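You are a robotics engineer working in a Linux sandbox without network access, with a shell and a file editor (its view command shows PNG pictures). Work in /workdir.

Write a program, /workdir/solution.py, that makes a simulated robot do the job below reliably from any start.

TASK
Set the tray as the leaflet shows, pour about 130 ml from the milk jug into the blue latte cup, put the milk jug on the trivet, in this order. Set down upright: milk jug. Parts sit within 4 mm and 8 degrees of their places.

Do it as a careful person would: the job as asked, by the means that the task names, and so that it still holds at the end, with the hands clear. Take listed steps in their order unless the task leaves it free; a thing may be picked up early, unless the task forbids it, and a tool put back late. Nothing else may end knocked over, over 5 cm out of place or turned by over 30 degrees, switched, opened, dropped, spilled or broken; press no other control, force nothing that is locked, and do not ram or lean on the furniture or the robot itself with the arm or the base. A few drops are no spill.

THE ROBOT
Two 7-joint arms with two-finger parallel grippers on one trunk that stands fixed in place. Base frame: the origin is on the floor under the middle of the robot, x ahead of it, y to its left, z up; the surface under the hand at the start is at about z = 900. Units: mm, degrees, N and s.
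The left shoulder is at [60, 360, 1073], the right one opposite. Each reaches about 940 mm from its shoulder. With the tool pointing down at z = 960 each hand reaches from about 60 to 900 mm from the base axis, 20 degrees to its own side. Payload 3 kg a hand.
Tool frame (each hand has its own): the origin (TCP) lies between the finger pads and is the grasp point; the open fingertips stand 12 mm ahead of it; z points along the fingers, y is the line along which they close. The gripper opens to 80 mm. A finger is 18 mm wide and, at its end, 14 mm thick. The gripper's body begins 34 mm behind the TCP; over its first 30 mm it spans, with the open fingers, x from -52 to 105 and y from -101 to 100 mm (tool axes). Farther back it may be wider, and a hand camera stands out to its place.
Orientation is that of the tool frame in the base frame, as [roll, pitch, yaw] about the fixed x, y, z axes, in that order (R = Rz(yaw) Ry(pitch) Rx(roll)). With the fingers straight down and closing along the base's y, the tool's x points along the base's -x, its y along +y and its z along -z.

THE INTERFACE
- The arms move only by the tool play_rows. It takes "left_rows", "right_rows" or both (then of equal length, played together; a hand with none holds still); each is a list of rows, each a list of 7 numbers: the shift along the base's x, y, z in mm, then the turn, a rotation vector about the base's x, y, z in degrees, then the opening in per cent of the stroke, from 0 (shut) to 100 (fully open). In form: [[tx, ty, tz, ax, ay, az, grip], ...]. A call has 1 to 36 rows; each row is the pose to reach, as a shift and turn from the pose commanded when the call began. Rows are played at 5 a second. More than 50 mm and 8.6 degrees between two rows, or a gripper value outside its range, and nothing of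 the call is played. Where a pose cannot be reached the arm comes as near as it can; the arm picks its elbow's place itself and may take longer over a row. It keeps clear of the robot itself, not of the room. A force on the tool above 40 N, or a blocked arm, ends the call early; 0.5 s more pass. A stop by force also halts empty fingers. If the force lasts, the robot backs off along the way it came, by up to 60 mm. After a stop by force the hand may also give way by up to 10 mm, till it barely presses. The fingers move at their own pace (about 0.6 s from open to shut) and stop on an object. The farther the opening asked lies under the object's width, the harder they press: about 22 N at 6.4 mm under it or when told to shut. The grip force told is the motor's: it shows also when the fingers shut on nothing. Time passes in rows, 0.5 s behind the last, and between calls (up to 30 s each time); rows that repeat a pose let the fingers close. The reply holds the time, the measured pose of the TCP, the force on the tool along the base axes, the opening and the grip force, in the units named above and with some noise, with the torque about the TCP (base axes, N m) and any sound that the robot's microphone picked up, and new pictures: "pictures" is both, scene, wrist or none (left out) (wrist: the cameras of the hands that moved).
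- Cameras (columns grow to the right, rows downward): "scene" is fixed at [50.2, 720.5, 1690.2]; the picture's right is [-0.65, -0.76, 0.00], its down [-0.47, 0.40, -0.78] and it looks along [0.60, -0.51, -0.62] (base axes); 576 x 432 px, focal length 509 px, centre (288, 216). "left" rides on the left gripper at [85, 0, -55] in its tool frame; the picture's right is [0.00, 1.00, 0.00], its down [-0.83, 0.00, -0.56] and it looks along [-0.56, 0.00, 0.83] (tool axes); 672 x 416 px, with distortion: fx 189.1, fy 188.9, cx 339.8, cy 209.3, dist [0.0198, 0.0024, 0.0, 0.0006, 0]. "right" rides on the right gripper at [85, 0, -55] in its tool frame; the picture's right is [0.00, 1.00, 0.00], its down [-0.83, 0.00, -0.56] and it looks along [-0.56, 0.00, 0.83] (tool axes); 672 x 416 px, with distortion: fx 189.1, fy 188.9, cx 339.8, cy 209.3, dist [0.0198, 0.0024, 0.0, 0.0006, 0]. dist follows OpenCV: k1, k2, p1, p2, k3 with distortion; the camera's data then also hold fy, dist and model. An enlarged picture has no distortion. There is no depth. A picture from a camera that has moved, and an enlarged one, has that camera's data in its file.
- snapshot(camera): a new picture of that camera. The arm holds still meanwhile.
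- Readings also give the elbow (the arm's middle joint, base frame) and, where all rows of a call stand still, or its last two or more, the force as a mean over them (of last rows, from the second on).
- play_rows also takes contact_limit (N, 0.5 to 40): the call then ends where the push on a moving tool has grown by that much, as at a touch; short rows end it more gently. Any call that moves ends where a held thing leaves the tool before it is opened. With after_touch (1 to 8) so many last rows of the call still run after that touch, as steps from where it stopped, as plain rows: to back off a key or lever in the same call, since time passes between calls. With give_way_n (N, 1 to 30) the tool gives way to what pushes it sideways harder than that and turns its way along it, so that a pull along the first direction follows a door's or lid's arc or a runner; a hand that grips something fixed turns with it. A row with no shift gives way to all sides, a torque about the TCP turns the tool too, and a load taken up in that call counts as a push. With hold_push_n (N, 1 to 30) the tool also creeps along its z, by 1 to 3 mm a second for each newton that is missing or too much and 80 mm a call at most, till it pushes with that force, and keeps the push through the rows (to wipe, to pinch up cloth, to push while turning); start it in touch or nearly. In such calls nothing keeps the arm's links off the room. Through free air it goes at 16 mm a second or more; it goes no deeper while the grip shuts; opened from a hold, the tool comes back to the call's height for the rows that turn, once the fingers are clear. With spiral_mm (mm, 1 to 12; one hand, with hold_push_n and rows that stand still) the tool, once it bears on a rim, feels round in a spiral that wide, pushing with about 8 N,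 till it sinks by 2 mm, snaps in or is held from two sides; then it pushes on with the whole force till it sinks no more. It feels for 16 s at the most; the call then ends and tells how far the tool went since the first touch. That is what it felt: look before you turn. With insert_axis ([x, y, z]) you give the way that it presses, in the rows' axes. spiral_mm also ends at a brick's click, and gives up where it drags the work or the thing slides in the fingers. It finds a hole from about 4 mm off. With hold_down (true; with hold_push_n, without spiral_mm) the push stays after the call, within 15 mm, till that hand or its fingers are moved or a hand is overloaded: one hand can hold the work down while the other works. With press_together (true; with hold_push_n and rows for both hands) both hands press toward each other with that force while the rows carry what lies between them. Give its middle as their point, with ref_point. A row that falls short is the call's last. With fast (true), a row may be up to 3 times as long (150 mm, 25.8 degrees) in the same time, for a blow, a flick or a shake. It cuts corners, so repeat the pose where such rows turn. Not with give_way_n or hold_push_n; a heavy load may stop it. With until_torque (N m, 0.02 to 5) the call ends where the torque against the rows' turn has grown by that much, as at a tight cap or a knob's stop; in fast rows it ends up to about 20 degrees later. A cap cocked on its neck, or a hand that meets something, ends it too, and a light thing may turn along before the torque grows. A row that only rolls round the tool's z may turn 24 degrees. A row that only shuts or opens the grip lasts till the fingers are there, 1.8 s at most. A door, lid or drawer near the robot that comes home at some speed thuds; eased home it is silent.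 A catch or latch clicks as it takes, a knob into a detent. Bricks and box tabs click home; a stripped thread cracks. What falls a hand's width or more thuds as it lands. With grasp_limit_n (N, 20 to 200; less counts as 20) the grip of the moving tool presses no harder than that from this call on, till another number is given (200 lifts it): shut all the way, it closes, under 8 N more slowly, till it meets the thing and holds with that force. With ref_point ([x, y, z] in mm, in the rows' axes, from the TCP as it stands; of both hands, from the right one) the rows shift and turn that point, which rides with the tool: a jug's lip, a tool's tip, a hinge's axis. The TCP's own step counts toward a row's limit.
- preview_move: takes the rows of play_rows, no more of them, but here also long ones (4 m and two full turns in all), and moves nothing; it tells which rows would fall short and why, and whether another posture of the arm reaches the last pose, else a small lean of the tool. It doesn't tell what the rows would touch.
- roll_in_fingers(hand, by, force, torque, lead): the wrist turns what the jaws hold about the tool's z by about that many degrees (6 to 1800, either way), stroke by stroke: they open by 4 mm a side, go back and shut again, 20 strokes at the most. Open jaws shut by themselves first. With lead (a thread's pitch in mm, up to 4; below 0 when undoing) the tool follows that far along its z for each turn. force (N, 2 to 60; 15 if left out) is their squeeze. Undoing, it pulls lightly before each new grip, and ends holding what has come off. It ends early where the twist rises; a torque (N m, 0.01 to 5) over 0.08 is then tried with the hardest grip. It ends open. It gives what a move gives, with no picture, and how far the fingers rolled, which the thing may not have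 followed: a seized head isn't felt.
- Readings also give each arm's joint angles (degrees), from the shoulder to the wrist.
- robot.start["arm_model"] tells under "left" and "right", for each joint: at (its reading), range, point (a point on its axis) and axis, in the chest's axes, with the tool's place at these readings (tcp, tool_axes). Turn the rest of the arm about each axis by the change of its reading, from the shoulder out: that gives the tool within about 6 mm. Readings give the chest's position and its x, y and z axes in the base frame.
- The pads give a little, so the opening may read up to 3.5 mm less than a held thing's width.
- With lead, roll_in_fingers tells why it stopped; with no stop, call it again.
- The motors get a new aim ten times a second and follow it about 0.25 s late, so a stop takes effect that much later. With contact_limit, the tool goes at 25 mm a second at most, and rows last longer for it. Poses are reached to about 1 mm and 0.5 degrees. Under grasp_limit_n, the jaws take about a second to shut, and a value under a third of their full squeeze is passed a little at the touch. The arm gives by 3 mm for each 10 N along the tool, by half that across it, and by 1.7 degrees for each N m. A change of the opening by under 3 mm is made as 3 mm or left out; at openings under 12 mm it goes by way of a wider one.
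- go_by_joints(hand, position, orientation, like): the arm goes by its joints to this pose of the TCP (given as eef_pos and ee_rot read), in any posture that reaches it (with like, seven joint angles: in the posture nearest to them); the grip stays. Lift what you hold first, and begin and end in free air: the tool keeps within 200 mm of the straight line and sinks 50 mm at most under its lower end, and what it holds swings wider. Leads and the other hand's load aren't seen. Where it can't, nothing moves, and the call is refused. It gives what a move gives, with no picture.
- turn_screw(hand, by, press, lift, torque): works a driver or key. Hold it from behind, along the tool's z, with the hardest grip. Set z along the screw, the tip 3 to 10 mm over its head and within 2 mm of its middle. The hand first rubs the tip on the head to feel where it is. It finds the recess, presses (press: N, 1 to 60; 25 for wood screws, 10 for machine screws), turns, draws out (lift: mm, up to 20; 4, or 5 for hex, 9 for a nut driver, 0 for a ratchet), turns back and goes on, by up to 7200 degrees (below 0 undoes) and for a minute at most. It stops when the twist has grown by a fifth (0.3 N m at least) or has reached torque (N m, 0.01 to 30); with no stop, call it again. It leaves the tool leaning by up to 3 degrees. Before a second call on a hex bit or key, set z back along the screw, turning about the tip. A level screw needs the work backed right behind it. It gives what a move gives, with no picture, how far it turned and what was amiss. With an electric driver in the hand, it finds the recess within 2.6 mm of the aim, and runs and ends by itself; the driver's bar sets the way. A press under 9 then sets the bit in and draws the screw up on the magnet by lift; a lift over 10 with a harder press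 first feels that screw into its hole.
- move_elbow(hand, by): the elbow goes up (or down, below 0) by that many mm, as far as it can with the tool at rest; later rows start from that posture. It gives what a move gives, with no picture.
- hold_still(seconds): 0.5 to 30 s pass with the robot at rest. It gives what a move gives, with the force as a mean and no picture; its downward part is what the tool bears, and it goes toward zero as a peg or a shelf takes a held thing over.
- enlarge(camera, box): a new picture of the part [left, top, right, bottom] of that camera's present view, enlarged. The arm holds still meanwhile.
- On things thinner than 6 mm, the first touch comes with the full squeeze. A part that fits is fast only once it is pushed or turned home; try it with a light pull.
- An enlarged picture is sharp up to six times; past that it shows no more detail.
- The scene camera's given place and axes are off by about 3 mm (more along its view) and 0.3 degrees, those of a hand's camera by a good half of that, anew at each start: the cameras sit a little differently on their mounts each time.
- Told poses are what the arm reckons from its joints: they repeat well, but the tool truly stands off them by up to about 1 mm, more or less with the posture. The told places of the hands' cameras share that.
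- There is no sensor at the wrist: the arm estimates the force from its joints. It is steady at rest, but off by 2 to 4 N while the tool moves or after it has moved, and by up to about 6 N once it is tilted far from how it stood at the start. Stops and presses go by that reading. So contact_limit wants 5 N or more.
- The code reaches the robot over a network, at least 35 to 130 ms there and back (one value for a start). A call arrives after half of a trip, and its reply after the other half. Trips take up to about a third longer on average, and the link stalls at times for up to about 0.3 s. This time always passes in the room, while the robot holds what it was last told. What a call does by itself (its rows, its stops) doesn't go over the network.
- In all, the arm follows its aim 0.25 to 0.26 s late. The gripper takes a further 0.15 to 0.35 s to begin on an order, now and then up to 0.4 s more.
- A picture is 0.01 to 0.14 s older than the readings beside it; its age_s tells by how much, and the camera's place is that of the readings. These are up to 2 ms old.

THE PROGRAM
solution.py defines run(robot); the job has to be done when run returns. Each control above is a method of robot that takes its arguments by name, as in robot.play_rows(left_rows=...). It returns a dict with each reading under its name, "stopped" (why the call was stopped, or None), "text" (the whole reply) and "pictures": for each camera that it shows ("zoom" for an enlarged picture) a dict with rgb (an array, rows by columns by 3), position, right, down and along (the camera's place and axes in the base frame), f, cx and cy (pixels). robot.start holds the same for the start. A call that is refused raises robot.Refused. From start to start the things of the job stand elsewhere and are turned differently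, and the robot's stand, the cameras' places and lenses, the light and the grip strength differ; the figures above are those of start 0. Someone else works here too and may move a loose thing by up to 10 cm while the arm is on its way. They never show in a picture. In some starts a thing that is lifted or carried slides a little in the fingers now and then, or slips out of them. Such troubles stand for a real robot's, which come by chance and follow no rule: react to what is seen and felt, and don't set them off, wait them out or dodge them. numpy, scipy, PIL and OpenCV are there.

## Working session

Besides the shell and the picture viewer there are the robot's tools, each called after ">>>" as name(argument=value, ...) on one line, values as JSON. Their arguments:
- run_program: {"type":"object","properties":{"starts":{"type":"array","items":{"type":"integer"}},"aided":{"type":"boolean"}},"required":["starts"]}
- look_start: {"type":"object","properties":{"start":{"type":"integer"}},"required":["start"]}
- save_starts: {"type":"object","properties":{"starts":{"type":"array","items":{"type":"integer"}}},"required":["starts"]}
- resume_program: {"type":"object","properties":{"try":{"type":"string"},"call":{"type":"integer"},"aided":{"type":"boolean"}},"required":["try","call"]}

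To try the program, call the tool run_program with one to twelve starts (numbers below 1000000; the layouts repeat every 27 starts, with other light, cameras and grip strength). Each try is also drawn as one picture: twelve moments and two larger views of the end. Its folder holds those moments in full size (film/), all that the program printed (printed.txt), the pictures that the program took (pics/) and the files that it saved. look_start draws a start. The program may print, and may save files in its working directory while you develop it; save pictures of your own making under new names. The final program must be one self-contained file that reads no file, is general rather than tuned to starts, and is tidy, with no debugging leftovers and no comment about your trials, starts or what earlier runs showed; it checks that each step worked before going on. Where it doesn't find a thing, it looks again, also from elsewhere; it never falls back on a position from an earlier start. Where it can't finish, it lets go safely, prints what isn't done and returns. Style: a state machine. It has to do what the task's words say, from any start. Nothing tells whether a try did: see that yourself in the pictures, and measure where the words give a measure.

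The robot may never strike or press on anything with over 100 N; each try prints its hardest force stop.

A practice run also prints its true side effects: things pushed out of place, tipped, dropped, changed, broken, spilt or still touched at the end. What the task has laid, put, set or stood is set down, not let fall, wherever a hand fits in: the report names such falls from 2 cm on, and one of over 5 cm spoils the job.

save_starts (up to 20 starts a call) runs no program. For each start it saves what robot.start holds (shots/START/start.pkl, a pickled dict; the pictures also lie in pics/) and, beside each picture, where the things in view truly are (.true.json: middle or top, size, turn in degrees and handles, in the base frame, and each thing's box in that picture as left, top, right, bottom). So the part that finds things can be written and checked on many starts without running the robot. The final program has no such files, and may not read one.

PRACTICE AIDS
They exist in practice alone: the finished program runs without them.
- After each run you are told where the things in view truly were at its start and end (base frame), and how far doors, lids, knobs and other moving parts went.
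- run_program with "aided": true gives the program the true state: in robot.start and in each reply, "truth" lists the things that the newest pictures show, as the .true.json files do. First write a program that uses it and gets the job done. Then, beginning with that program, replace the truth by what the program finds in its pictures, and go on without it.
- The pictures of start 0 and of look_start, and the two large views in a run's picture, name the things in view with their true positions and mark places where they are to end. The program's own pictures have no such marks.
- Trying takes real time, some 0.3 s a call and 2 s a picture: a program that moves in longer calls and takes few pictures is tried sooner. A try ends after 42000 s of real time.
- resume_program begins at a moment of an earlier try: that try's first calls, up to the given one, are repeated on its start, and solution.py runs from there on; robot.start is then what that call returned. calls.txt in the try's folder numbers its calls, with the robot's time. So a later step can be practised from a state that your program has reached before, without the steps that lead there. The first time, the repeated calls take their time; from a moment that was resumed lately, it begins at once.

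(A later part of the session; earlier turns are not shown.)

```bash
cd /workdir; cat src/50_fit.py src/55_looks.py src/60_scout.py
```

```text
# ---------------------------------------------------------------- fitting shapes to pictures

TOP, SIDE, INSIDE = (0, 1), (1, 0), (-1, 0)
CHANCE = 0.28   # the share of edges that any picture bears out

# A pose; the share of the edges in sight that the pictures bear out; and how far all its edges outdo chance.
Match = namedtuple("Match", "pose share evidence")


def edge(corners, z=0.0, faces=(TOP, SIDE), spacing=3.0, weight=1.0):
    """Points on a line through the corners, each with its direction, its two faces and its weight.

    A face is given by how far it looks out (to the right of the line) and up. An edge shows where one of its
    faces is turned to the eye.
    """
    corners = vec(corners)
    if corners.shape[1] == 2:
        corners = np.column_stack([corners, np.full(len(corners), z)])
    way = np.concatenate([[0], np.cumsum(length(np.diff(corners, axis=0)))])
    count = max(2, round(way[-1] / spacing))
    stops = (np.arange(count) + 0.5) * way[-1] / count
    before, points, after = [np.stack([np.interp(stops + d, way, c) for c in corners.T], -1) for d in (-0.3, 0, 0.3)]
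    along = unit(after - before)
    out = unit(np.cross(along, UP))
    normals = [np.broadcast_to(f if len(f) == 3 else f[0] * out + f[1] * UP, out.shape) for f in (faces[0], faces[-1])]
    return np.column_stack([points, along, *normals, np.full(count, weight)])


def oval(x, y=None, middle=(0, 0), span=(0, 360)):
    angle = np.radians(np.linspace(*span, 145))
    return middle + np.stack([x * np.cos(angle), (y or x) * np.sin(angle)], -1)


def oblong(x, y, radius=0.0, middle=(0, 0)):
    arcs = [oval(radius, middle=vec(sx * (x - radius), sy * (y - radius)) + middle, span=(90 * i, 90 * i + 90))
            for i, (sx, sy) in enumerate(((1, 1), (-1, 1), (-1, -1), (1, -1)))]
    return np.concatenate(arcs + [arcs[0][:1]])


class Look:
    """How a thing shows in pictures.

    It is fitted by its edges, or by the outline of a smooth bulk. It is first spotted by a round patch
    (x, z and radius) of some tint: ranges of lightness, redness and blueness, as logarithms against the counter.
    """

    def __init__(self, edges=(), bulk=None, patch=(0, 0, 0), tint=None, spins=(0,), lean=0):
        self.edges = np.concatenate(edges) if edges else None
        self.bulk, self.tint, self.spins, self.lean = bulk, tint, spins, lean
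        self.patch, self.radius = vec(patch[0], 0, patch[1]), patch[2]
        points = bulk if bulk is not None else self.edges[:, :3]
        self.middle = vec(0, 0, np.mean(points[:, 2]))
        self.size = length(points - self.middle).max()
        self.freedom = vec(100, 100, 6 if self.size < 100 else 0.5, lean / 2 + 0.3, lean / 2 + 0.3, 30)

    def seen_from(self, poses, eye):
        """For each pose the edge points, their directions and their weights (none where hidden), in the room."""
        eyes = (eye - place_of(poses))[:, None] @ poses[:, :3, :3]
        if self.bulk is not None:
            ray = unit(eyes - self.middle)
            first = unit(np.cross(ray, (0.6, 0.8, 0)))
            circle = oval(1.0)[:-1:4]
            outward = circle[:, :1] * first + circle[:, 1:] * np.cross(ray, first)
            points = self.bulk[np.argmax(outward @ self.bulk.T, -1)]
            along, weights = np.cross(ray, outward), np.ones(points.shape[:2])
        else:
            points, along, one, other, weights = np.split(self.edges, (3, 6, 9, 12), 1)
            rays = unit(eyes - points)
            facing = np.maximum((rays * one).sum(-1), (rays * other).sum(-1))
            weights = weights[:, 0] * np.clip(8 * facing, 0, 1)
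        return apply(poses, points), along @ np.swapaxes(poses[:, :3, :3], 1, 2), weights

    def in_sight(self, pose, view, solids):
        """The share of its edges that a view would show."""
        points, _, weights = self.seen_from(pose[None], view.eye)
        return (weights * view.shows(points, solids)).sum() / (weights.sum() + 1e-9)

    def likeness(self, colours):
        """How well each colour goes with the tint, from 0 to 1."""
        red, green, blue = np.moveaxis(np.log(colours + 0.025), -1, 0)
        tints = np.stack([(red + green + blue) / 3, red - green, blue - green], -1)
        low, high = vec(self.tint).T
        return np.exp(-0.5 * length((tints - np.clip(tints, low, high)) / (0.25, 0.05, 0.07)) ** 2)

    def tinted(self, poses, views, solids=()):
        """For each pose, how much of the patch has the right tint."""
        spread = np.concatenate([oval(part * self.radius)[:-1:18] for part in (0.3, 0.55, 0.75)])
        points = apply(poses, self.patch + np.column_stack([spread, np.zeros(len(spread))]))
        seen = np.array([view.shows(points, solids) for view in views])
        alike = np.array([self.likeness(view.colours(view.project(points), 1.4)) for view in views])
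        return (seen * alike).sum((0, 2)) / np.maximum(seen.sum((0, 2)), 4)


def spots(look, views, middle, half, solids=(), count=8):
    """The likeliest places of a thing's patch on a level square: well tinted, with edges all round."""
    step = look.radius / 5
    line = step * np.arange(-int(half / step) - 7, int(half / step) + 8)
    points = middle + np.stack([*np.meshgrid(line, line), np.zeros((len(line),) * 2)], -1)
    total, seen = np.zeros((2, len(line), len(line)))
    for view in views:
        colours = view.colours(view.project(points), 0.4 * step * np.median(view.scale(points)))
        shown = view.shows(points, solids).astype(np.float32)
        down, across = np.gradient(np.log(colours + 0.1), axis=(0, 1))
        ringed = 0.0
        for x, y in oval(1.0)[:-1:12]:
            change = length(x * across + y * down) ** 2
            clear = cv2.dilate(change / (change + 0.07 ** 2), np.ones((3, 3)))
            ringed += np.roll(clear, (-round(5 * y), -round(5 * x)), (0, 1)) / 12
        cover = cv2.blur(shown, (9, 9)) ** 2
        total += cover * ringed ** 2 * np.sqrt(cv2.blur(look.likeness(colours) * shown, (7, 7)) + 1e-6)
        seen += cover
    merit = cv2.GaussianBlur(total / np.maximum(seen, 1), (0, 0), 1.0)[7:-7, 7:-7]
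    peaks = np.argwhere((merit >= cv2.dilate(merit, np.ones((7, 7)))) & (merit > 0.15 * merit.max() + 0.002))
    peaks = peaks[np.argsort(-merit[tuple(peaks.T)])[:count]] + 7
    return points[tuple(peaks.T)]


def nearest_edges(view, pixels, normals, reach):
    """How far along each normal the picture has an edge, and how sure that is; the reach is in pixels."""
    step = max(reach / 2, 0.7)
    stops = step * np.arange(-7, 8, dtype=np.float32)
    pixels, normals = pixels[..., None, :].astype(np.float32), normals[..., None, :].astype(np.float32)
    colours = view.colours(pixels + normals * stops[:, None], 0.7 * step)
    change = (colours[..., 2:, :] - colours[..., :-2, :]) / (colours.mean(-2, keepdims=True) + 0.1)
    change = change + 1.5 * (change - change.mean(-1, keepdims=True))
    before, after = np.roll(change, 1, 1), np.roll(change, -1, 1)
    contrast = np.sqrt(squared((2 * change + before + after) / 4) / 3)
    clutter = np.minimum(squared(change - before), squared(change - after))[..., 1:-1] / 3
    left, middle, right = contrast[..., :-2], contrast[..., 1:-1], contrast[..., 2:]
    peaks = (middle >= left) & (middle > right)
    bend = np.maximum(4 * middle - 2 * left - 2 * right, 1e-6)
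    offsets = stops[2:-2] + step * np.clip((right - left) / bend, -0.5, 0.5)
    clear = middle ** 2 / (middle ** 2 + 0.04 ** 2 + (0.3 * contrast.max(-1, keepdims=True)) ** 2 + 2 * clutter)
    votes = peaks * clear * np.exp(-0.5 * (offsets / reach) ** 2)
    sharp = votes ** 2
    return (sharp * offsets).sum(-1) / (sharp.sum(-1) + 1e-9), votes.max(-1)


def fit(look, starts, views, reach, doubt, solids=(), drift=1.0, anchor=None):
    """Moves each start pose till the thing's edges lie on those in the views. Returns the matches, the best first.

    The reach (mm) is how far off a start may be, the doubt how freely it may shift (mm) and turn (degrees) away from
    the anchor, or else from itself. Each view may drift a little, as the cameras are not quite where they are told.
    """
    poses, count = np.array(starts), 6 + 3 * len(views)
    anchor = starts if anchor is None else anchor
    centres = at(poses, *look.middle)
    play = []
    for view in views:
        sideways = (0.3 + 0.002 * length(view.eye - centres.mean(0))) * view.scale(centres).mean()
        play += [sideways, sideways, 0.25 / look.size]
    stiffness = 1 / np.concatenate([doubt[:3], np.radians(doubt[3:]), drift * vec(play) + 1e-6]) ** 2
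    drifts = np.zeros((len(poses), len(views), 3))
    for radius in np.concatenate([np.geomspace(reach, 0.5, int(3 * np.log2(reach / 0.5)) + 2), [0.5, 0.5]]):
        centres = at(poses, *look.middle)
        moved = np.concatenate([centres - at(anchor, *look.middle), np.radians(turn_between(anchor, poses)),
                                drifts.reshape(len(poses), -1)], 1)
        matrix, pull = np.tile(np.diag(stiffness), (len(poses), 1, 1)), -stiffness * moved
        borne, shown, whole = np.zeros((3, len(poses)))
        for i, view in enumerate(views):
            points, along, weights = look.seen_from(poses, view.eye)
            whole += weights.sum(1)
            weights = weights * view.shows(points, solids)
            pixels = view.project(points)
            normals = unit(view.project(points + 0.1 * along) - pixels)[..., ::-1] * (1, -1)
            spread = max(radius * np.median(view.scale(centres)), 1.2)
            outward = pixels - view.project(centres)[:, None]
            drifted = pixels + drifts[:, i, None, :2] + drifts[:, i, None, 2:] * outward
            offsets, sure = nearest_edges(view, drifted, normals, spread)
            deeper = -(normals * (pixels - view.middle)).sum(-1, keepdims=True) / view.focal
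            slope = view.scale(points)[..., None] * np.concatenate([normals, deeper], -1) @ view.camera[:3, :3].T
            rates = np.zeros(points.shape[:2] + (count,))
            rates[..., :3], rates[..., 3:6] = slope, np.cross(points - centres[:, None], slope)
            rates[..., 6 + 3 * i:8 + 3 * i], rates[..., 8 + 3 * i] = normals, (normals * outward).sum(-1)
            trusted = rates * (weights * sure * 40 / weights.shape[1] / spread ** 2)[..., None]
            matrix += np.swapaxes(trusted, 1, 2) @ rates
            pull += (trusted * offsets[..., None]).sum(1)
            borne, shown = borne + (weights * sure).sum(1), shown + weights.sum(1)
        change = np.linalg.solve(matrix, pull[..., None])[..., 0]
        poses = frame(change[:, :3]) @ about(centres, turn(np.degrees(change[:, 3:6]))) @ poses
        drifts += change[:, 6:].reshape(drifts.shape)
    shares, evidence = borne / np.maximum(shown, 0.35 * whole + 1e-9), (borne - CHANCE * shown) / (whole + 1e-9)
    return [Match(poses[i], shares[i], evidence[i]) for i in np.argsort(-evidence)]


def jitter(pose, look, millimetres, degrees=0.0, count=12):
    """The pose, and others close to it."""
    noise = np.random.default_rng(0).normal(size=(count, 6)) * np.minimum(np.arange(count), 1)[:, None]
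    centre = at(pose, *look.middle)
    return frame(noise[:, :3] * millimetres) @ about(centre, turn(noise[:, 3:] * degrees)) @ pose


def best_fit(look, starts, views, reach, doubt, solids=(), drift=1.0, anchor=None):
    """The best match from these starts, polished."""
    rough = fit(look, starts, views, reach, doubt, solids, drift, anchor)[0].pose
    close = jitter(rough, look, np.minimum(doubt[:3] / 2, 1.3), np.minimum(doubt[3:] / 2, 1.5))
    return fit(look, close, views, 1.0, doubt, solids, drift, rough if anchor is None else anchor)[0]


def identify(look, starts, views, reach, solids):
    """The best fit of a thing that lies loose, and how much its edges and its tint speak for it."""
    pose, share, _ = best_fit(look, starts, views, reach, look.freedom, solids)
    return pose, share * min(1.0, 2.5 * look.tinted(pose[None], views, solids)[0])


def search(look, views, middle, half, solids=()):
    """Poses that the thing may have within the square, each with how well it shows."""
    leans = np.concatenate([[(0, 0, 0)], level(oval(look.lean)[:-1:24], 0)]) if look.lean else np.zeros((1, 3))
    turns = (turn(leans)[:, None] @ rz(vec(look.spins))).reshape(-1, 4, 4)
    found = []
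    for spot in spots(look, views, middle + look.patch * UP, half, solids):
        showing = [view for view in views if view.shows(spot, solids)]
        if showing:
            starts = frame(spot) @ turns @ frame(-look.patch)
            starts = fit(look, starts, showing, look.radius / 3, look.freedom, solids)[0].pose @ rz(vec(look.spins))
            found.append(identify(look, starts, showing, look.radius / 10 + 1, solids))
    return found


def face_up(pose):
    """The pose of the sugar cube, taken from the face that it most nearly stands on."""
    turns = frame(axes=Rotation.create_group("O").as_matrix())
    poses = pose @ shift(z=8) @ turns @ shift(z=-8)
    return poses[np.argmin(tilt_of(poses) + 0.01 * length(turn_between(pose, poses)))]
def dish_edges(rim, z, floor, foot):
    return [edge(oval(rim), z), edge(oval(rim - 2.5), z, (TOP, INSIDE), weight=0.5),
            edge(oval(floor), 8, [(-0.85, 0.53)], weight=0.6), edge(oval(foot), 0, [(0.85, -0.45)], weight=0.3)]


def recess_edges(corners):
    return [edge(corners, 16, [TOP], 6), edge(corners, 11, [INSIDE], 6, 0.5)]


def mirrored(corners):
    return np.concatenate([corners, vec(corners)[::-1] * (1, -1, 1)])


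def level(corners, z):
    return np.column_stack([corners, np.full(len(corners), z)])


ALL_ROUND = range(0, 360, 15)
CUP_HANDLE = [(49, -13, 63), (54, -9.5, 62), (61, -7.5, 62), (72, -7, 61), (79, -6.8, 58)]
JUG_SPOUT = [(-28.6, 28.6, 109.6), (-36, 20.5, 110), (-42, 14.5, 110), (-50, 9, 109), (-56, 4, 108.5), (-57.5, 0, 108)]
LOOKS = {
    MACHINE: Look([edge([(-21, -175), (-21, 86)], 63, spacing=8),
                   edge([(-57, -175), (-57, 86)], 8, [(-1, 0, 0)], 10, 0.7),
                   *[edge([(-52, y), (20, y)], 63, [TOP], 4) for y in (-178, 88.5)],
                   *[edge([(-38, y), (20, y)], 58, [TOP], 5, 0.6) for y in (-196, 106)],
                   *[edge([(-57, y, 12), (-57, y, 55)], faces=[(-1, 0, 0)], spacing=5) for y in (-178, 88.5)]]),
    TRAY: Look([edge(oblong(165, 95, 14), 16, spacing=10), edge(oblong(165, 95, 14), 0, [SIDE], 14, 0.5),
                *recess_edges(oval(31.5, middle=(-78, 0))), *recess_edges(oval(21.3, middle=(48, 34))),
                *recess_edges(oval(16.3, middle=(122, 34))), *recess_edges(oblong(64.7, 13.7, 13.7, (80, -52)))],
               patch=(70, 16, 95), tint=((-1.7, -0.6), (0.15, 0.42), (-0.28, 0)), spins=range(0, 360, 30)),
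    TRIVET: Look([edge(oval(56), 7.7, spacing=6), edge(oval(55.6), 0, [SIDE], 6, 0.5),
                  edge(oval(50), 8, [TOP], 8, 0.5), edge(oval(48), 8, [TOP], 8, 0.5)],
                 patch=(0, 8, 56), tint=((-1.3, -0.5), (0.2, 0.4), (-0.6, -0.25))),
    SAUCER: Look([edge(oval(70), 21, spacing=6), edge(oval(67.5), 21, [TOP], 6)],
                 patch=(0, 21, 70), tint=((-0.8, 0.5), (-0.1, 0.08), (-0.08, 0.3)), lean=15),
    BISCUIT_DISH: Look(dish_edges(28.85, 21.7, 17.8, 19.2),
                       patch=(0, 17, 29), tint=((-2.3, -0.5), (-0.8, -0.17), (-0.35, 0.1)), lean=30),
    SUGAR_DISH: Look(dish_edges(23.8, 18.8, 14, 14.7),
                     patch=(0, 15, 24), tint=((-2.5, -0.5), (-0.7, 0), (0.3, 1.3)), lean=30),
    BISCUIT: Look(bulk=np.concatenate([level(oval(r), z) for r, z in (
                      (14.3, 0), (16.3, 3), (16.7, 6), (15.8, 10), (13.7, 13.5), (10.2, 16.5), (5, 18.5))]),
                  patch=(0, 8, 16), tint=((-1.4, -0.3), (0.18, 0.4), (-0.7, -0.32)), lean=30),
    SUGAR: Look([edge(oblong(7.83, 7.83), 15.85, spacing=2), edge(oblong(7.8, 7.8), 0.15, [SIDE], 2, 0.7),
                 *[edge([(7.8 * x, 7.8 * y, 0), (7.8 * x, 7.8 * y, 16)], faces=[(x, 0, 0), (0, y, 0)], spacing=2)
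                   for x in (-1, 1) for y in (-1, 1)]],
                patch=(0, 12, 10), tint=((-1, 0.3), (-0.08, 0.07), (-0.08, 0.25)), spins=(0, 30, 60), lean=30),
    SPOON: Look([edge(oval(16.7, 11.2, (-44, 0), (12, 348)), 7),
                 edge([(-10, 1.85), (-28, 1.85)], 6.5), edge([(-28, -1.85), (-10, -1.85)], 6.5),
                 edge(oblong(35, 4.9, 1, (25.3, 0)), 7.8, weight=0.6),
                 edge(oblong(35, 4.9, 1, (25.3, 0)), 0.5, [SIDE], weight=0.4)],
                patch=(-44, 6, 13), tint=((-1.5, 0.5), (-0.1, 0.1), (-0.1, 0.3)), spins=ALL_ROUND),
    CUP: Look([edge(oval(49.9, span=(18, 342)), 64, spacing=5), edge(oval(46), 64, (TOP, INSIDE), 5, 0.6),
               edge(CUP_HANDLE, spacing=2.5, weight=1.5), edge(mirrored(CUP_HANDLE)[5:], spacing=2.5, weight=1.5)],
              patch=(0, 64, 50), tint=((-3, -0.8), (-0.7, 0.3), (0.3, 1.5)), spins=ALL_ROUND),
    JUG: Look([edge(np.concatenate([level(oval(40.4, span=(-135, 135)), 109.6), mirrored(JUG_SPOUT)]), spacing=4),
               edge(oval(43), 0, [SIDE], 6, 0.5), edge([(45, -9), (72, -9)], 102.3), edge([(72, 9), (45, 9)], 102.3),
               *[edge([(74.7, y, 100), (74.7, y, 34)], faces=[(1, 0, 0), (0, y / 9, 0)], spacing=4) for y in (-9, 9)]],
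              patch=(0, 109, 41), tint=((-1.2, 0.5), (-0.1, 0.15), (-0.15, 0.2)), spins=ALL_ROUND),
}
OPEN_FINGERS = Look([edge(vec(line) * (1, side, 1), faces=[(1, 0, 0)], spacing=1) for side in (-1, 1) for line in (
    [(9.6, 40, 8.7), (9.6, 52.5, 8.7)], [(9.7, 48.8, -5.6), (9.7, 48.8, 7.9)], [(9.7, 53.7, -5.6), (9.7, 53.7, 7.9)],
    [(-6.7, 47.5, -6.7), (8.3, 47.5, -6.7)], [(-7.5, 39.5, -6.3), (-7.5, 46.5, -6.3)],
    [(9.9, 48.6, -8.1), (9.9, 55.6, -19.1)], [(9.9, 56.2, -8.1), (9.9, 61.6, -16.6)],
    [(-8.5, 48.2, -8.3), (-8.5, 54.2, -17.8)])])
# ---------------------------------------------------------------- finding things

# Where the left camera stands, from what it looks at (the right one opposite), and how much wider it then searches.
VIEWPOINTS = [((-140, 195, 420), 1.0), ((-40, 170, 340), 1.4), ((-270, 190, 330), 1.9)]
LOOKOUTS = {"left": shift(400, 300, 1290) @ EMPTY, "right": shift(400, -120, 1290) @ EMPTY}
SHOWS_WELL = 0.4


class Scout:
    """Finds the things with the cameras on the hands, and keeps the room up to date."""

    def __init__(self, room):
        self.room, self.arms = room, room.arms
        self.letdowns = []

    def survey(self):
        """Finds the tray, then what stands behind it, then what lies to its right."""
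        room = self.room
        counter = np.stack(grid(range(300, 830, 8), range(-160, 500, 8), (COUNTER_TOP,)), -1)
        for arm in self.arms:
            arm.asked_opening = FULL_OPENING
            room.move(arm, [LOOKOUTS[arm.side]])
        for arm in self.arms:
            arm.camera.calibrate(counter, counter[(counter[:, 0] > 480) & (counter[:, 1] < 420)])
        if not self.spot(TRAY, [arm.camera.view(counter) for arm in self.arms], counter.mean(0), 400):
            self.find([TRAY], counter.mean(0), 300)
        tray = place_of(room.poses[TRAY])
        self.find([CUP, JUG, MACHINE], tray + (170, -10, 0), 190, stand_off=(-70, -30, 0))
        self.track(TRAY, self.arms)
        self.find([SAUCER, BISCUIT_DISH, SUGAR_DISH, SPOON, BISCUIT, SUGAR], tray + (30, -370, 9), 230)
        self.find([TRIVET], tray + (280, -270, 0), 150, stand_off=(-150, 0, 0))

    def post(self, arm, eye, points):
        """Brings a hand's camera near the eye, to look at the points. Returns whether it got there."""
        return self.room.move(arm, arm.camera.stands(eye, points, self.room.obstacles(arm))[:6])

    def station(self, middle, half, eye):
        """Posts the free hands on both sides of a square, first the one that has to give way."""
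        leftward = middle[1] > np.mean([place_of(arm.pose)[1] for arm in self.arms])
        for arm in self.arms if leftward else self.arms[::-1]:
            if not arm.held:
                side = 1 if arm.side == "left" else -1
                self.post(arm, middle + eye * (1, side, 1), square(middle, min(half, 170)))

    def views(self, points, arms):
        return [arm.camera.view(points) for arm in arms if arm.camera.faces(points)]

    def close_ups(self, name, pose, arms):
        skin = np.concatenate([solid.skin(30) for solid in SHAPES[name]])
        return self.views(apply(pose, skin + 14 * unit(skin - LOOKS[name].middle)), arms)

    def blinds(self, name):
        """What may hide the thing."""
        return self.room.things([name, PLACES.get(name, (None,))[0]])

    def find(self, names, middle, half, stand_off=(0, 0, 0)):
        """Searches for things round the middle; those that don't show, further out and from elsewhere."""
        for eye, growth in VIEWPOINTS:
            self.station(middle + stand_off, half, vec(eye))
            reach = half * growth
            count = int(np.ceil(2 * reach / max(260, 7 * min(LOOKS[name].size for name in names))))
            steps = reach * ((2 * np.arange(count) + 1) / count - 1)
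            views = [view for x, y in zip(*grid(steps, steps))
                     for view in self.views(square(middle + (x, y, 15), reach / count + 15), self.arms)]
            names = [name for name in names if not (
                self.spot_machine(growth) if name == MACHINE else self.spot(name, views, middle, reach))]
            if not names:
                return
        raise Trouble(f"can't find the {' or the '.join(names)}")

    def find_again(self, name):
        """Searches for a thing that is no longer where it was."""
        middle = place_of(self.room.poses[name]) * (1, 1, 0) + BOARD_TOP * UP
        self.letdowns.append((name, at(self.room.poses[name], *LOOKS[name].middle)))
        self.find([name], middle - 9 * UP * (not LOOKS[name].lean), 130)

    def review(self, names):
        """Looks at things that stand together from above, and searches for those that have gone."""
        places = np.array([place_of(self.room.poses[name]) for name in names])
        self.station((places.min(0) + places.max(0)) / 2, 150, vec(VIEWPOINTS[0][0]))
        for name in names:
            if self.track(name, self.arms) is False:
                self.find_again(name)

    def credit(self, name, pose):
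        """How likely it is that the thing lies there, for all else that is known."""
        room, middle = self.room, at(pose, *LOOKS[name].middle)[None]
        if middle[0, 2] < COUNTER_TOP + 3 or room.machine is not None and clearance(room.furniture()[:4], middle) < -10:
            return 0.0
        credit = 0.93 ** sum(what == name and length(where - middle[0]) < 10 for what, where in self.letdowns)
        if name in PLACES and PLACES[name][0] in room.poses and length(place_of(pose - room.goal(name))) > 12:
            others = room.things([name, *room.riders(name)])
            credit *= 0.7 if clearance(others, place_of(pose)[None] + 3 * UP) < -0.5 else 1.0
        return credit

    def spot(self, name, views, middle, half):
        """Looks for the thing in the views, then closely at the likeliest places. Returns whether it is there."""
        look = LOOKS[name]
        found = [(merit * self.credit(name, pose), pose) for pose, merit in search(look, views, middle, half)]
        found.sort(key=lambda pair: -pair[0])
        best, most = None, SHOWS_WELL
        for merit, pose in found[:3]:
            if merit > max(0.25, 0.8 * found[0][0]):
                close_ups = self.close_ups(name, pose, self.arms)
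                starts = jitter(pose, look, np.minimum(look.freedom[:3], 1.5), np.minimum(look.freedom[3:], 6), 20)
                pose, close_merit = identify(look, starts, close_ups, 2.0, self.blinds(name) if name == TRAY else ())
                merit = (merit + 2 * close_merit * self.credit(name, pose)) / 3
                if merit > most:
                    best, most = pose, merit
        if best is not None:
            self.room.note(name, face_up(best) if name == SUGAR else best)
        return best is not None

    def spot_machine(self, growth):
        """Looks for the machine's drip tray behind the tray, the cup and the jug."""
        room, look = self.room, LOOKS[MACHINE]
        behind = {TRAY: (305, 108, 0), CUP: (120, 56, 0), JUG: (133, 180, 0)}
        guess = np.median([place_of(room.poses[name]) + behind[name] for name in behind if name in room.poses], 0)
        guess[2], reach = COUNTER_TOP, 42 * growth
        views = self.views(guess + np.stack(grid((-120, 50), (-230, 140), (0, 70)), -1), self.arms)
        starts = frame(guess) @ shift(*grid(np.arange(-reach, reach, 7), np.arange(-reach, reach, 10)))
        best = max(fit(look, starts, views, 3, vec(20, 20, 1.5, 0.1, 0.1, 1), room.things()),
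                   key=lambda match: match.share - length(place_of(match.pose) - guess) / 600)
        if best.share > SHOWS_WELL:
            room.machine = best.pose
        return best.share > SHOWS_WELL

    def track(self, name, arms, views=None):
        """Looks whether a thing is about where it is believed to be, and notes where just.

        Returns whether it is, or None if too little of it is in sight to tell.
        """
        look, belief, blinds = LOOKS[name], self.room.pose(name), self.blinds(name)
        views = [view for view in views or self.close_ups(name, belief, arms)
                 if look.in_sight(belief, view, blinds) > 0.2]
        if not views:
            return None
        loose = bool(look.lean or self.room.holder(name))
        close = vec(6, 6, 1.2, 5, 5, 6) if loose else vec(6, 6, 1.2, 0.4, 0.4, 3)
        far = close * (4, 4, 6, 3, 3, 3) if loose else close * (4, 4, 1, 1, 1, 4)
        drift = len(views) > 1
        starts = jitter(belief, look, close[:3] / 3.5, close[3:] / 2)
        match = best_fit(look, starts, views, 2.0, close, blinds, drift, belief)
        starts = np.concatenate([jitter(belief, look, far[:3] / 3.5, far[3:] / 2, 36), match.pose @ rz(vec(look.spins))])
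        rival = best_fit(look, starts, views, 3.5, far, blinds, drift)
        pose, share, _ = rival if rival.evidence > match.evidence + 0.05 else match
        if share < SHOWS_WELL:
            return False
        if len(look.spins) == 1:
            pose = pose @ rz(-lean_and_spin(inverse(belief) @ pose)[1])
        self.room.note(name, face_up(pose) if name == SUGAR and not self.room.holder(name) else pose)
        return True
```

```bash
cd /workdir; cat src/70_errands.py
```

```text
# ---------------------------------------------------------------- moving things

class Errand:
    """Takes a thing from where it is to its place. A grasp is the pose of the tool in the thing's frame."""

    stops = (45, 15)                # how far short of the grasp the hand stops to look
    rise = 25                       # how high the thing is lifted, and hovers over its place
    sink = 0.5                      # how far below its place it is lowered, if it touches nothing
    pace = 0.8
    leeway = (3.0, 3.5, 5.0, 5.0)   # as Room.offset, for the thing to count as in its place

    def __init__(self, name, scout, grasps, dislike, opening, widths):
        self.name, self.scout, self.room = name, scout, scout.room
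        self.grasps, self.dislike, self.opening, self.widths = grasps, dislike, opening, widths
        self.base, _, period = PLACES[name]
        self.ground = TRAY if self.base in PLACES else self.base
        self.spins = np.arange(0.0, 360, period or 20)
        self.arm = self.grasp = self.spin = self.lifted = None
        self.engaged = False

    # The poses of the tool. Those at the pick and at the landing also take stacks of grasps.

    def resting_pose(self):
        """The thing's pose, stood upright where its slant is no more than the pictures' noise."""
        pose, middle = self.room.pose(self.name), LOOKS[self.name].middle
        return upright(pose @ frame(middle)) @ frame(-middle) if tilt_of(pose) < 8 else pose

    def targets(self, spins):
        return self.room.goal(self.name) @ rz(spins)

    def pick(self, pose, grasp):
        return pose @ grasp

    def lift(self, pose, grasp):
        return [shift(z=self.rise) @ pose @ grasp]

    def landing(self, target, grasp):
        """As low as the fingers can go without meeting what the thing goes on."""
        lowest = apply(target @ grasp, hand_skin(self.widths[1]))[..., 2].min(-1)
        return shift(z=np.maximum(self.room.top(self.base) + 1 - lowest, 0)) @ target @ grasp

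    def hover(self, target, grasp):
        return shift(z=self.rise) @ self.landing(target, grasp)

    def grip(self):
        """The grasp as it has turned out."""
        return inverse(self.arm.in_hand)

    # Planning

    def load(self):
        return [self.name, *self.room.riders(self.name)]

    def awkwardness(self, tools, opening):
        """Grows as the hand comes close to things and as its camera sinks; infinite where it doesn't fit."""
        skin = apply(tools, hand_skin(opening))
        gap, lowest = clearance(self.room.solids(self.load())[1:], skin), skin[..., 2].min(-1)
        cost = (0.6 / (1 + np.abs(gap)) + 0.4 * np.maximum(BOARD_TOP + 1.5 - lowest, 0)
                + 1.5 * np.maximum(-tools[:, 2, 0], 0))
        return np.where((gap > 0) & (lowest > COUNTER_TOP + 1), cost, np.inf)

    def options(self, arm, dislike):
        """The arm's best grasps, each with its cost and the target that suits it best."""
        rate, targets = arm.kinematics.rate, self.targets(self.spins)
        picks = self.pick(self.resting_pose(), self.grasps)
        costs = dislike + self.awkwardness(picks, self.opening)
        costs = costs + 0.5 * self.awkwardness(picks @ shift(z=-self.stops[0]), self.opening)
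        free = cheapest(costs, 400)
        if len(free) == 0:
            return []
        strain, joints = rate(arm.joints, picks[free])
        costs = costs[free] + strain
        best = cheapest(costs, 900 // len(targets))
        if len(best) == 0:
            return []
        which, target = [g.astype(int) for g in grid(best, range(len(targets)))]
        grasps = self.grasps[free[which]]
        landings = self.landing(targets[target], grasps)
        costs = costs[which] + self.awkwardness(landings, self.widths[1] + 8)
        costs = (costs + rate(joints[which], landings, inverse(grasps))[0]).reshape(len(best), -1)
        return [(costs[i].min(), arm, self.grasps[free[best[i]]], targets[np.argmin(costs[i])])
                for i in cheapest(costs.min(1), 30)]

    def is_feasible(self, arm, grasp, target):
        """Whether there are free ways to the thing and on to its place."""
        pose = self.resting_pose()
        pick, lift = self.pick(pose, grasp), self.lift(pose, grasp)
        stance = Stance(arm.kinematics, arm.joints, arm.pose, self.opening)
        way = stance.route(pick @ shift(z=-self.stops[0]), self.room.solids())
        if way is None:
            return False
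        joints, strain = stance.along([*way, pick, *lift])
        loaded = Stance(arm.kinematics, joints[-1], lift[-1], self.widths[1], self.name, inverse(grasp))
        way = loaded.route(self.hover(target, grasp), self.room.solids(self.load())) if np.isfinite(strain) else None
        return way is not None and np.isfinite(loaded.along([*way, self.landing(target, grasp)])[1])

    def arms(self):
        return self.room.arms

    def plan(self, setbacks):
        """Chooses the arm and the grasp; after setbacks, not the same again. Returns whether there is one."""
        dislike = self.dislike + 0.15 * setbacks * np.random.default_rng(setbacks).random(len(self.grasps))
        options = [option for arm in self.arms() for option in self.options(arm, dislike)]
        for _, arm, grasp, target in sorted(options, key=lambda option: option[0]):
            if self.is_feasible(arm, grasp, target):
                self.arm, self.grasp = arm, grasp
                return True
        return False

    # Doing

    def make_room(self):
        self.room.park(self.room.other(self.arm))

    def watch(self, name, expected):
        """Looks at a thing with the working hand. Returns whether it shows; raises if it has gone or moved far."""
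        seen = self.scout.track(name, [self.arm])
        if seen is False:
            raise Lost(name)
        if not near(self.room.pose(name), expected, 14, 25):
            raise Trouble(f"the {name} has moved")
        return bool(seen)

    def free_pick(self):
        """The pick by the newest look at the thing, provided that the hand still fits in there."""
        pick = self.pick(self.resting_pose(), self.grasp)
        if clearance(self.room.solids(self.load())[1:], apply(pick, hand_skin(self.opening))) < -2:
            raise Trouble(f"the {self.name} leaves no room for that grasp")
        return pick

    def approach(self):
        """Brings the open hand up to the thing, looking at it on the way."""
        arm, planned = self.arm, self.resting_pose()
        arm.asked_opening = self.opening
        way = arm.stance.route(self.pick(planned, self.grasp) @ shift(z=-self.stops[0]), self.room.obstacles(arm))
        if way is None:
            raise Trouble(f"there is no way to the {self.name}")
        far = np.flatnonzero(length(place_of(way) - place_of(way[-1])) > 90)
        if len(far):
            arm.follow(way[:far[-1] + 1])
            self.watch(self.name, planned)
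            way = way[far[-1] + 1:]
        arm.follow(way, 0.7)
        seen = self.watch(self.name, planned)
        for stop in self.stops[1:]:
            pick, self.engaged = self.free_pick(), True
            arm.settle_at(pick @ shift(z=-stop))
            seen |= self.watch(self.name, planned)
        if not seen:
            raise Trouble(f"the {self.name} is out of the hand's sight")

    def close(self):
        arm, pick = self.arm, self.free_pick()
        self.engaged = True
        arm.settle_at(pick @ shift(z=-self.stops[-1]))
        arm.follow(pick, 0.4, touch=8)
        if not near(arm.pose, pick, 3, 4):
            raise Trouble(f"the fingers met something beside the {self.name}")
        arm.set_opening(0, 4)
        if not self.feels_held():
            raise Lost(self.name)
        arm.held, arm.in_hand = self.name, inverse(arm.pose) @ pick @ inverse(self.grasp)

    def take(self):
        pose = self.resting_pose()
        self.close()
        self.arm.follow(self.lift(pose, self.grasp), self.pace / 3)
        self.lifted, self.engaged = self.arm.pose, False
        self.make_sure()

    def feels_held(self):
        return self.widths[0] <= self.arm.opening <= self.widths[1]

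    def holds(self):
        """Whether the thing is in the fingers; notes how it lies there. A thin one has to be seen."""
        if not self.feels_held():
            return False
        seen = self.scout.track(self.name, [self.arm])
        planned, actual = [vec(length(p[:2]), p[2]) for p in (place_of(self.grasp), place_of(self.grip()))]
        return self.widths[0] > 0 or bool(seen and length(actual - planned) < 14)

    def make_sure(self):
        if not self.holds():
            raise Trouble(f"the {self.name} is not in the fingers")

    def carry(self):
        """Brings the thing over its place."""
        arm, grip, targets = self.arm, self.grip(), self.targets(self.spins)
        landings = self.landing(targets, grip)
        costs = np.minimum(self.awkwardness(landings, self.widths[1] + 8), 10)
        for i in cheapest(costs + arm.kinematics.rate(arm.joints, landings, arm.in_hand)[0], 5):
            if self.room.move(arm, [self.hover(targets[i], grip)], self.pace):
                self.spin = self.spins[i]
                return
        raise Trouble(f"there is no way to the place of the {self.name}")

    def aim(self):
        """Looks at the load and at its place, and lines them up."""
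        expected = self.room.pose(self.ground)
        for _ in range(3):
            if not self.watch(self.ground, expected):
                self.scout.review([self.ground])
            self.make_sure()
            hover = self.hover(self.targets(self.spin), self.grip())
            if near(self.arm.pose, hover, 7, 7):
                return
            self.arm.settle_at(hover, self.pace / 2)

    def lower(self):
        """Lowers the thing into its place. Returns whether it got all the way down."""
        landing = self.landing(self.targets(self.spin), self.grip())
        self.arm.settle_at(shift(z=10) @ landing, self.pace / 2)
        self.arm.follow(shift(z=-self.sink) @ landing, 0.25, touch=6)
        return place_of(self.arm.pose)[2] < place_of(landing)[2] + 3

    def set_down(self):
        for tries_left in (2, 1, 0):
            self.aim()
            self.engaged = True
            if self.lower() or not tries_left:
                break
            self.arm.follow(shift(z=self.rise) @ self.arm.pose, self.pace / 2)
        self.release(self.targets(self.spin))

    def open_fingers(self):
        self.arm.set_opening(max(self.arm.opening + 10, min(self.opening, 20)), 3)

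    def release(self, pose):
        """Opens the hand and draws it back, leaving the thing at that pose."""
        if self.arm.held:
            self.arm.held, self.arm.in_hand, self.room.poses[self.name] = None, EMPTY, pose
        if self.engaged:
            self.engaged = False
            if self.arm.asked_opening == 0:
                self.open_fingers()
            self.arm.follow(self.arm.pose @ shift(z=-self.stops[0]), 0.4)

    def put_back(self):
        """Sets the load down where it came from, or failing that where it is."""
        if self.lifted is not None:
            self.room.move(self.arm, [self.lifted], self.pace)
        height = apply(self.arm.pose, self.arm.stance.skin)[:, 2].min() - COUNTER_TOP
        self.engaged = True
        self.arm.follow(shift(z=-height - 2) @ self.arm.pose, 0.25, touch=6)
        self.release(self.room.pose(self.name))

    def is_in_place(self, lenience=1.0):
        return bool((self.room.offset(self.name) <= lenience * vec(self.leeway)).all())

    def check(self):
        """Looks whether the thing sits in its place."""
        for name in (self.ground, self.name):
            if not self.scout.track(name, [self.arm]):
                self.scout.review([name])
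        return self.is_in_place()


def across(heights, spins, leans, back=FINGERTIP, x=0.0):
    """Grasps from above that span a thing, and how much each is to be avoided."""
    z, spin, lean = grid(heights, spins, leans)
    return shift(x, 0, z) @ hand_axes(spin, lean) @ shift(z=-back), np.abs(lean) / 100 + np.abs(z - heights[0]) / 12


class BiscuitErrand(Errand):
    """The biscuit settles in its dish by itself, and its dome tells little of its tilt."""

    leeway = (5.0, 6.0, 0.0, 25.0)


class SaucerErrand(Errand):
    """The saucer is too wide to span, so it is pinched by its sloping rim.

    The hand can't lie as flat as that slope near the counter. It wedges the rim between its fingers, tips the saucer
    up on the far edge of its foot, and sets it down the same way.
    """

    stops = (45, 20)
    pace = 0.6
    SLOPE = 73

    def __init__(self, scout):
        spin, roll = grid(ALL_ROUND, (90, -90))
        super().__init__(SAUCER, scout, rz(spin) @ shift(-70, 0, 19.5) @ hand_axes(0, self.SLOPE, roll), 0, 20, (0, 12))

    def tipped(self, pose, grasp, tip, hand_tilt, forward=0.0):
        """The tool's pose with the saucer tipped by that angle, and the rim wedged as far as the hand's tilt needs."""
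        spin = rz(bearing(-place_of(grasp)))
        grasp = inverse(spin) @ grasp
        wedge = max(0, self.SLOPE - hand_tilt - tip)
        gape = 13 * np.sin(np.radians(wedge)) + 3 * np.cos(np.radians(wedge)) - 3
        upward = np.sign(grasp[..., 2:3, 1]) * grasp[..., :3, 1]
        wedged = about(at(grasp, z=13) + 1.5 * upward, ry(wedge)) @ frame(-gape / 2 * upward) @ grasp
        return pose @ spin @ shift(x=forward) @ about((30, 0, 0), ry(tip)) @ wedged

    def pick(self, pose, grasp):
        return self.tipped(pose, grasp, 0, 26)

    def lift(self, pose, grasp):
        path = [self.tipped(pose, grasp, *step) for step in ((7, 33), (14, 40), (22, 46))]
        return path + [shift(z=self.rise) @ path[-1]]

    def landing(self, target, grasp):
        return shift(z=0.5) @ self.tipped(target, grasp, 5, 32, 0.5)

    def hover(self, target, grasp):
        return shift(z=self.rise + 10) @ self.tipped(target, grasp, 22, 51)

    def grip(self):
        """The grasp without the saucer's sag, which goes as soon as it touches down."""
        grasp = inverse(self.arm.in_hand)
        axis = unit(np.cross(grasp[:3, 2], UP))
        return about(at(grasp, z=10), turn(axis * (self.SLOPE - tilt_of(grasp @ EMPTY)))) @ grasp

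    def lower(self):
        """The foot's far edge goes into the recess first and slides on to its wall."""
        target, grip = self.targets(self.spin), self.grip()
        self.arm.settle_at(shift(z=10) @ self.tipped(target, grip, 20, 48, -3), 0.3)
        path = [shift(z=0.5) @ self.tipped(target, grip, *step) for step in ((17, 46, -3), (11, 40, 0))]
        self.arm.follow(path + [self.landing(target, grip)], 0.15)
        return True

    def open_fingers(self):
        for opening in (14, 19, 24):
            self.arm.set_opening(opening)

    def plan(self, setbacks):
        return not self.room.riders(SAUCER) and super().plan(setbacks)


class CupErrand(Errand):
    """The cup would sag on its handle, so it is pinched by its rim."""

    stops = (32,)
    rise, sink, pace = 20, 3.0, 0.5

    def __init__(self, scout):
        spin, lean, roll = grid(range(35, 330, 10), (0, 12, -12, 24, -24, 36, -36), (0, 180))
        grasps = rz(spin) @ shift(47.2, 0, 58) @ ry(10) @ hand_axes(90, lean, roll) @ shift(z=-PAD_MIDDLE)
        super().__init__(CUP, scout, grasps, np.abs(lean) / 100, 26, (1, 10))


class JugErrand(Errand):
    """The right hand pinches the jug's flat handle from the side, so that it can pour by rolling."""

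    stops = (45, 28)
    rise, sink, pace = 20, 3.0, 0.45
    leeway = (5.0, 4.0, 0.0, 5.0)
    HANDLE_BEARING = 182.0

    def __init__(self, scout):
        grasps = shift(75, 0, 87) @ hand_axes(-90, vec([88]), 180) @ shift(z=-9)
        super().__init__(JUG, scout, grasps, 0, 16, (0, 8))

    @classmethod
    def is_ready(cls, room):
        return abs(wrapped(yaw_of(room.pose(JUG)) - cls.HANDLE_BEARING)) < 15

    def arms(self):
        return self.room.arms[1:]

    def approach(self):
        """A high elbow leaves the wrist the most room to roll."""
        super().approach()
        self.arm.raise_elbow()
        self.watch(JUG, self.room.pose(JUG))


class JugTurning(Errand):
    """Turns the jug where it stands, by the top of its handle, till the right hand can take it."""

    stops = (35,)
    pace = 0.5

    def __init__(self, scout):
        lean, roll = grid((-20, 0, 20, 40), (0, 180))
        grasps = shift(64, 0, 101) @ hand_axes(180, lean, roll) @ shift(z=-PAD_MIDDLE)
        super().__init__(JUG, scout, grasps, np.abs(lean) / 200, 40, (13, 22))
        self.spins = vec([JugErrand.HANDLE_BEARING])

    def targets(self, spins):
        return frame(place_of(self.room.pose(JUG))) @ rz(spins)

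    def lift(self, pose, grasp):
        return glide(pose, self.targets(self.spins[0]), 12) @ grasp

    def landing(self, target, grasp):
        return target @ grasp

    def hover(self, target, grasp):
        return target @ grasp

    def take(self):
        self.close()

    def carry(self):
        self.arm.follow(self.lift(self.room.pose(JUG), self.grip()), self.pace)

    def set_down(self):
        self.release(self.room.pose(JUG))

    def check(self):
        return self.watch(JUG, self.room.pose(JUG)) and JugErrand.is_ready(self.room)


def errand_for(name, scout):
    if name == SAUCER:
        return SaucerErrand(scout)
    if name == CUP:
        return CupErrand(scout)
    if name == JUG:
        return JugErrand(scout)
    leans = (0, 12, -12, 24, -24, 36, -36)
    grasps, opening, widths = {
        BISCUIT_DISH: (across((22, 25), ALL_ROUND, leans, PAD_MIDDLE), 72, (52, 60)),
        SUGAR_DISH: (across((19, 22), ALL_ROUND, leans, PAD_MIDDLE), 62, (42, 50)),
        BISCUIT: (across((5, 7), ALL_ROUND, leans), 48, (26, 36)),
        SUGAR: (across((9, 12), range(0, 360, 90), leans), 30, (11, 18)),
        SPOON: (across((2, 4), (0, 180), leans[:3], x=3), 26, (5, 12)),
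    }[name]
    return (BiscuitErrand if name == BISCUIT else Errand)(name, scout, *grasps, opening, widths)
```

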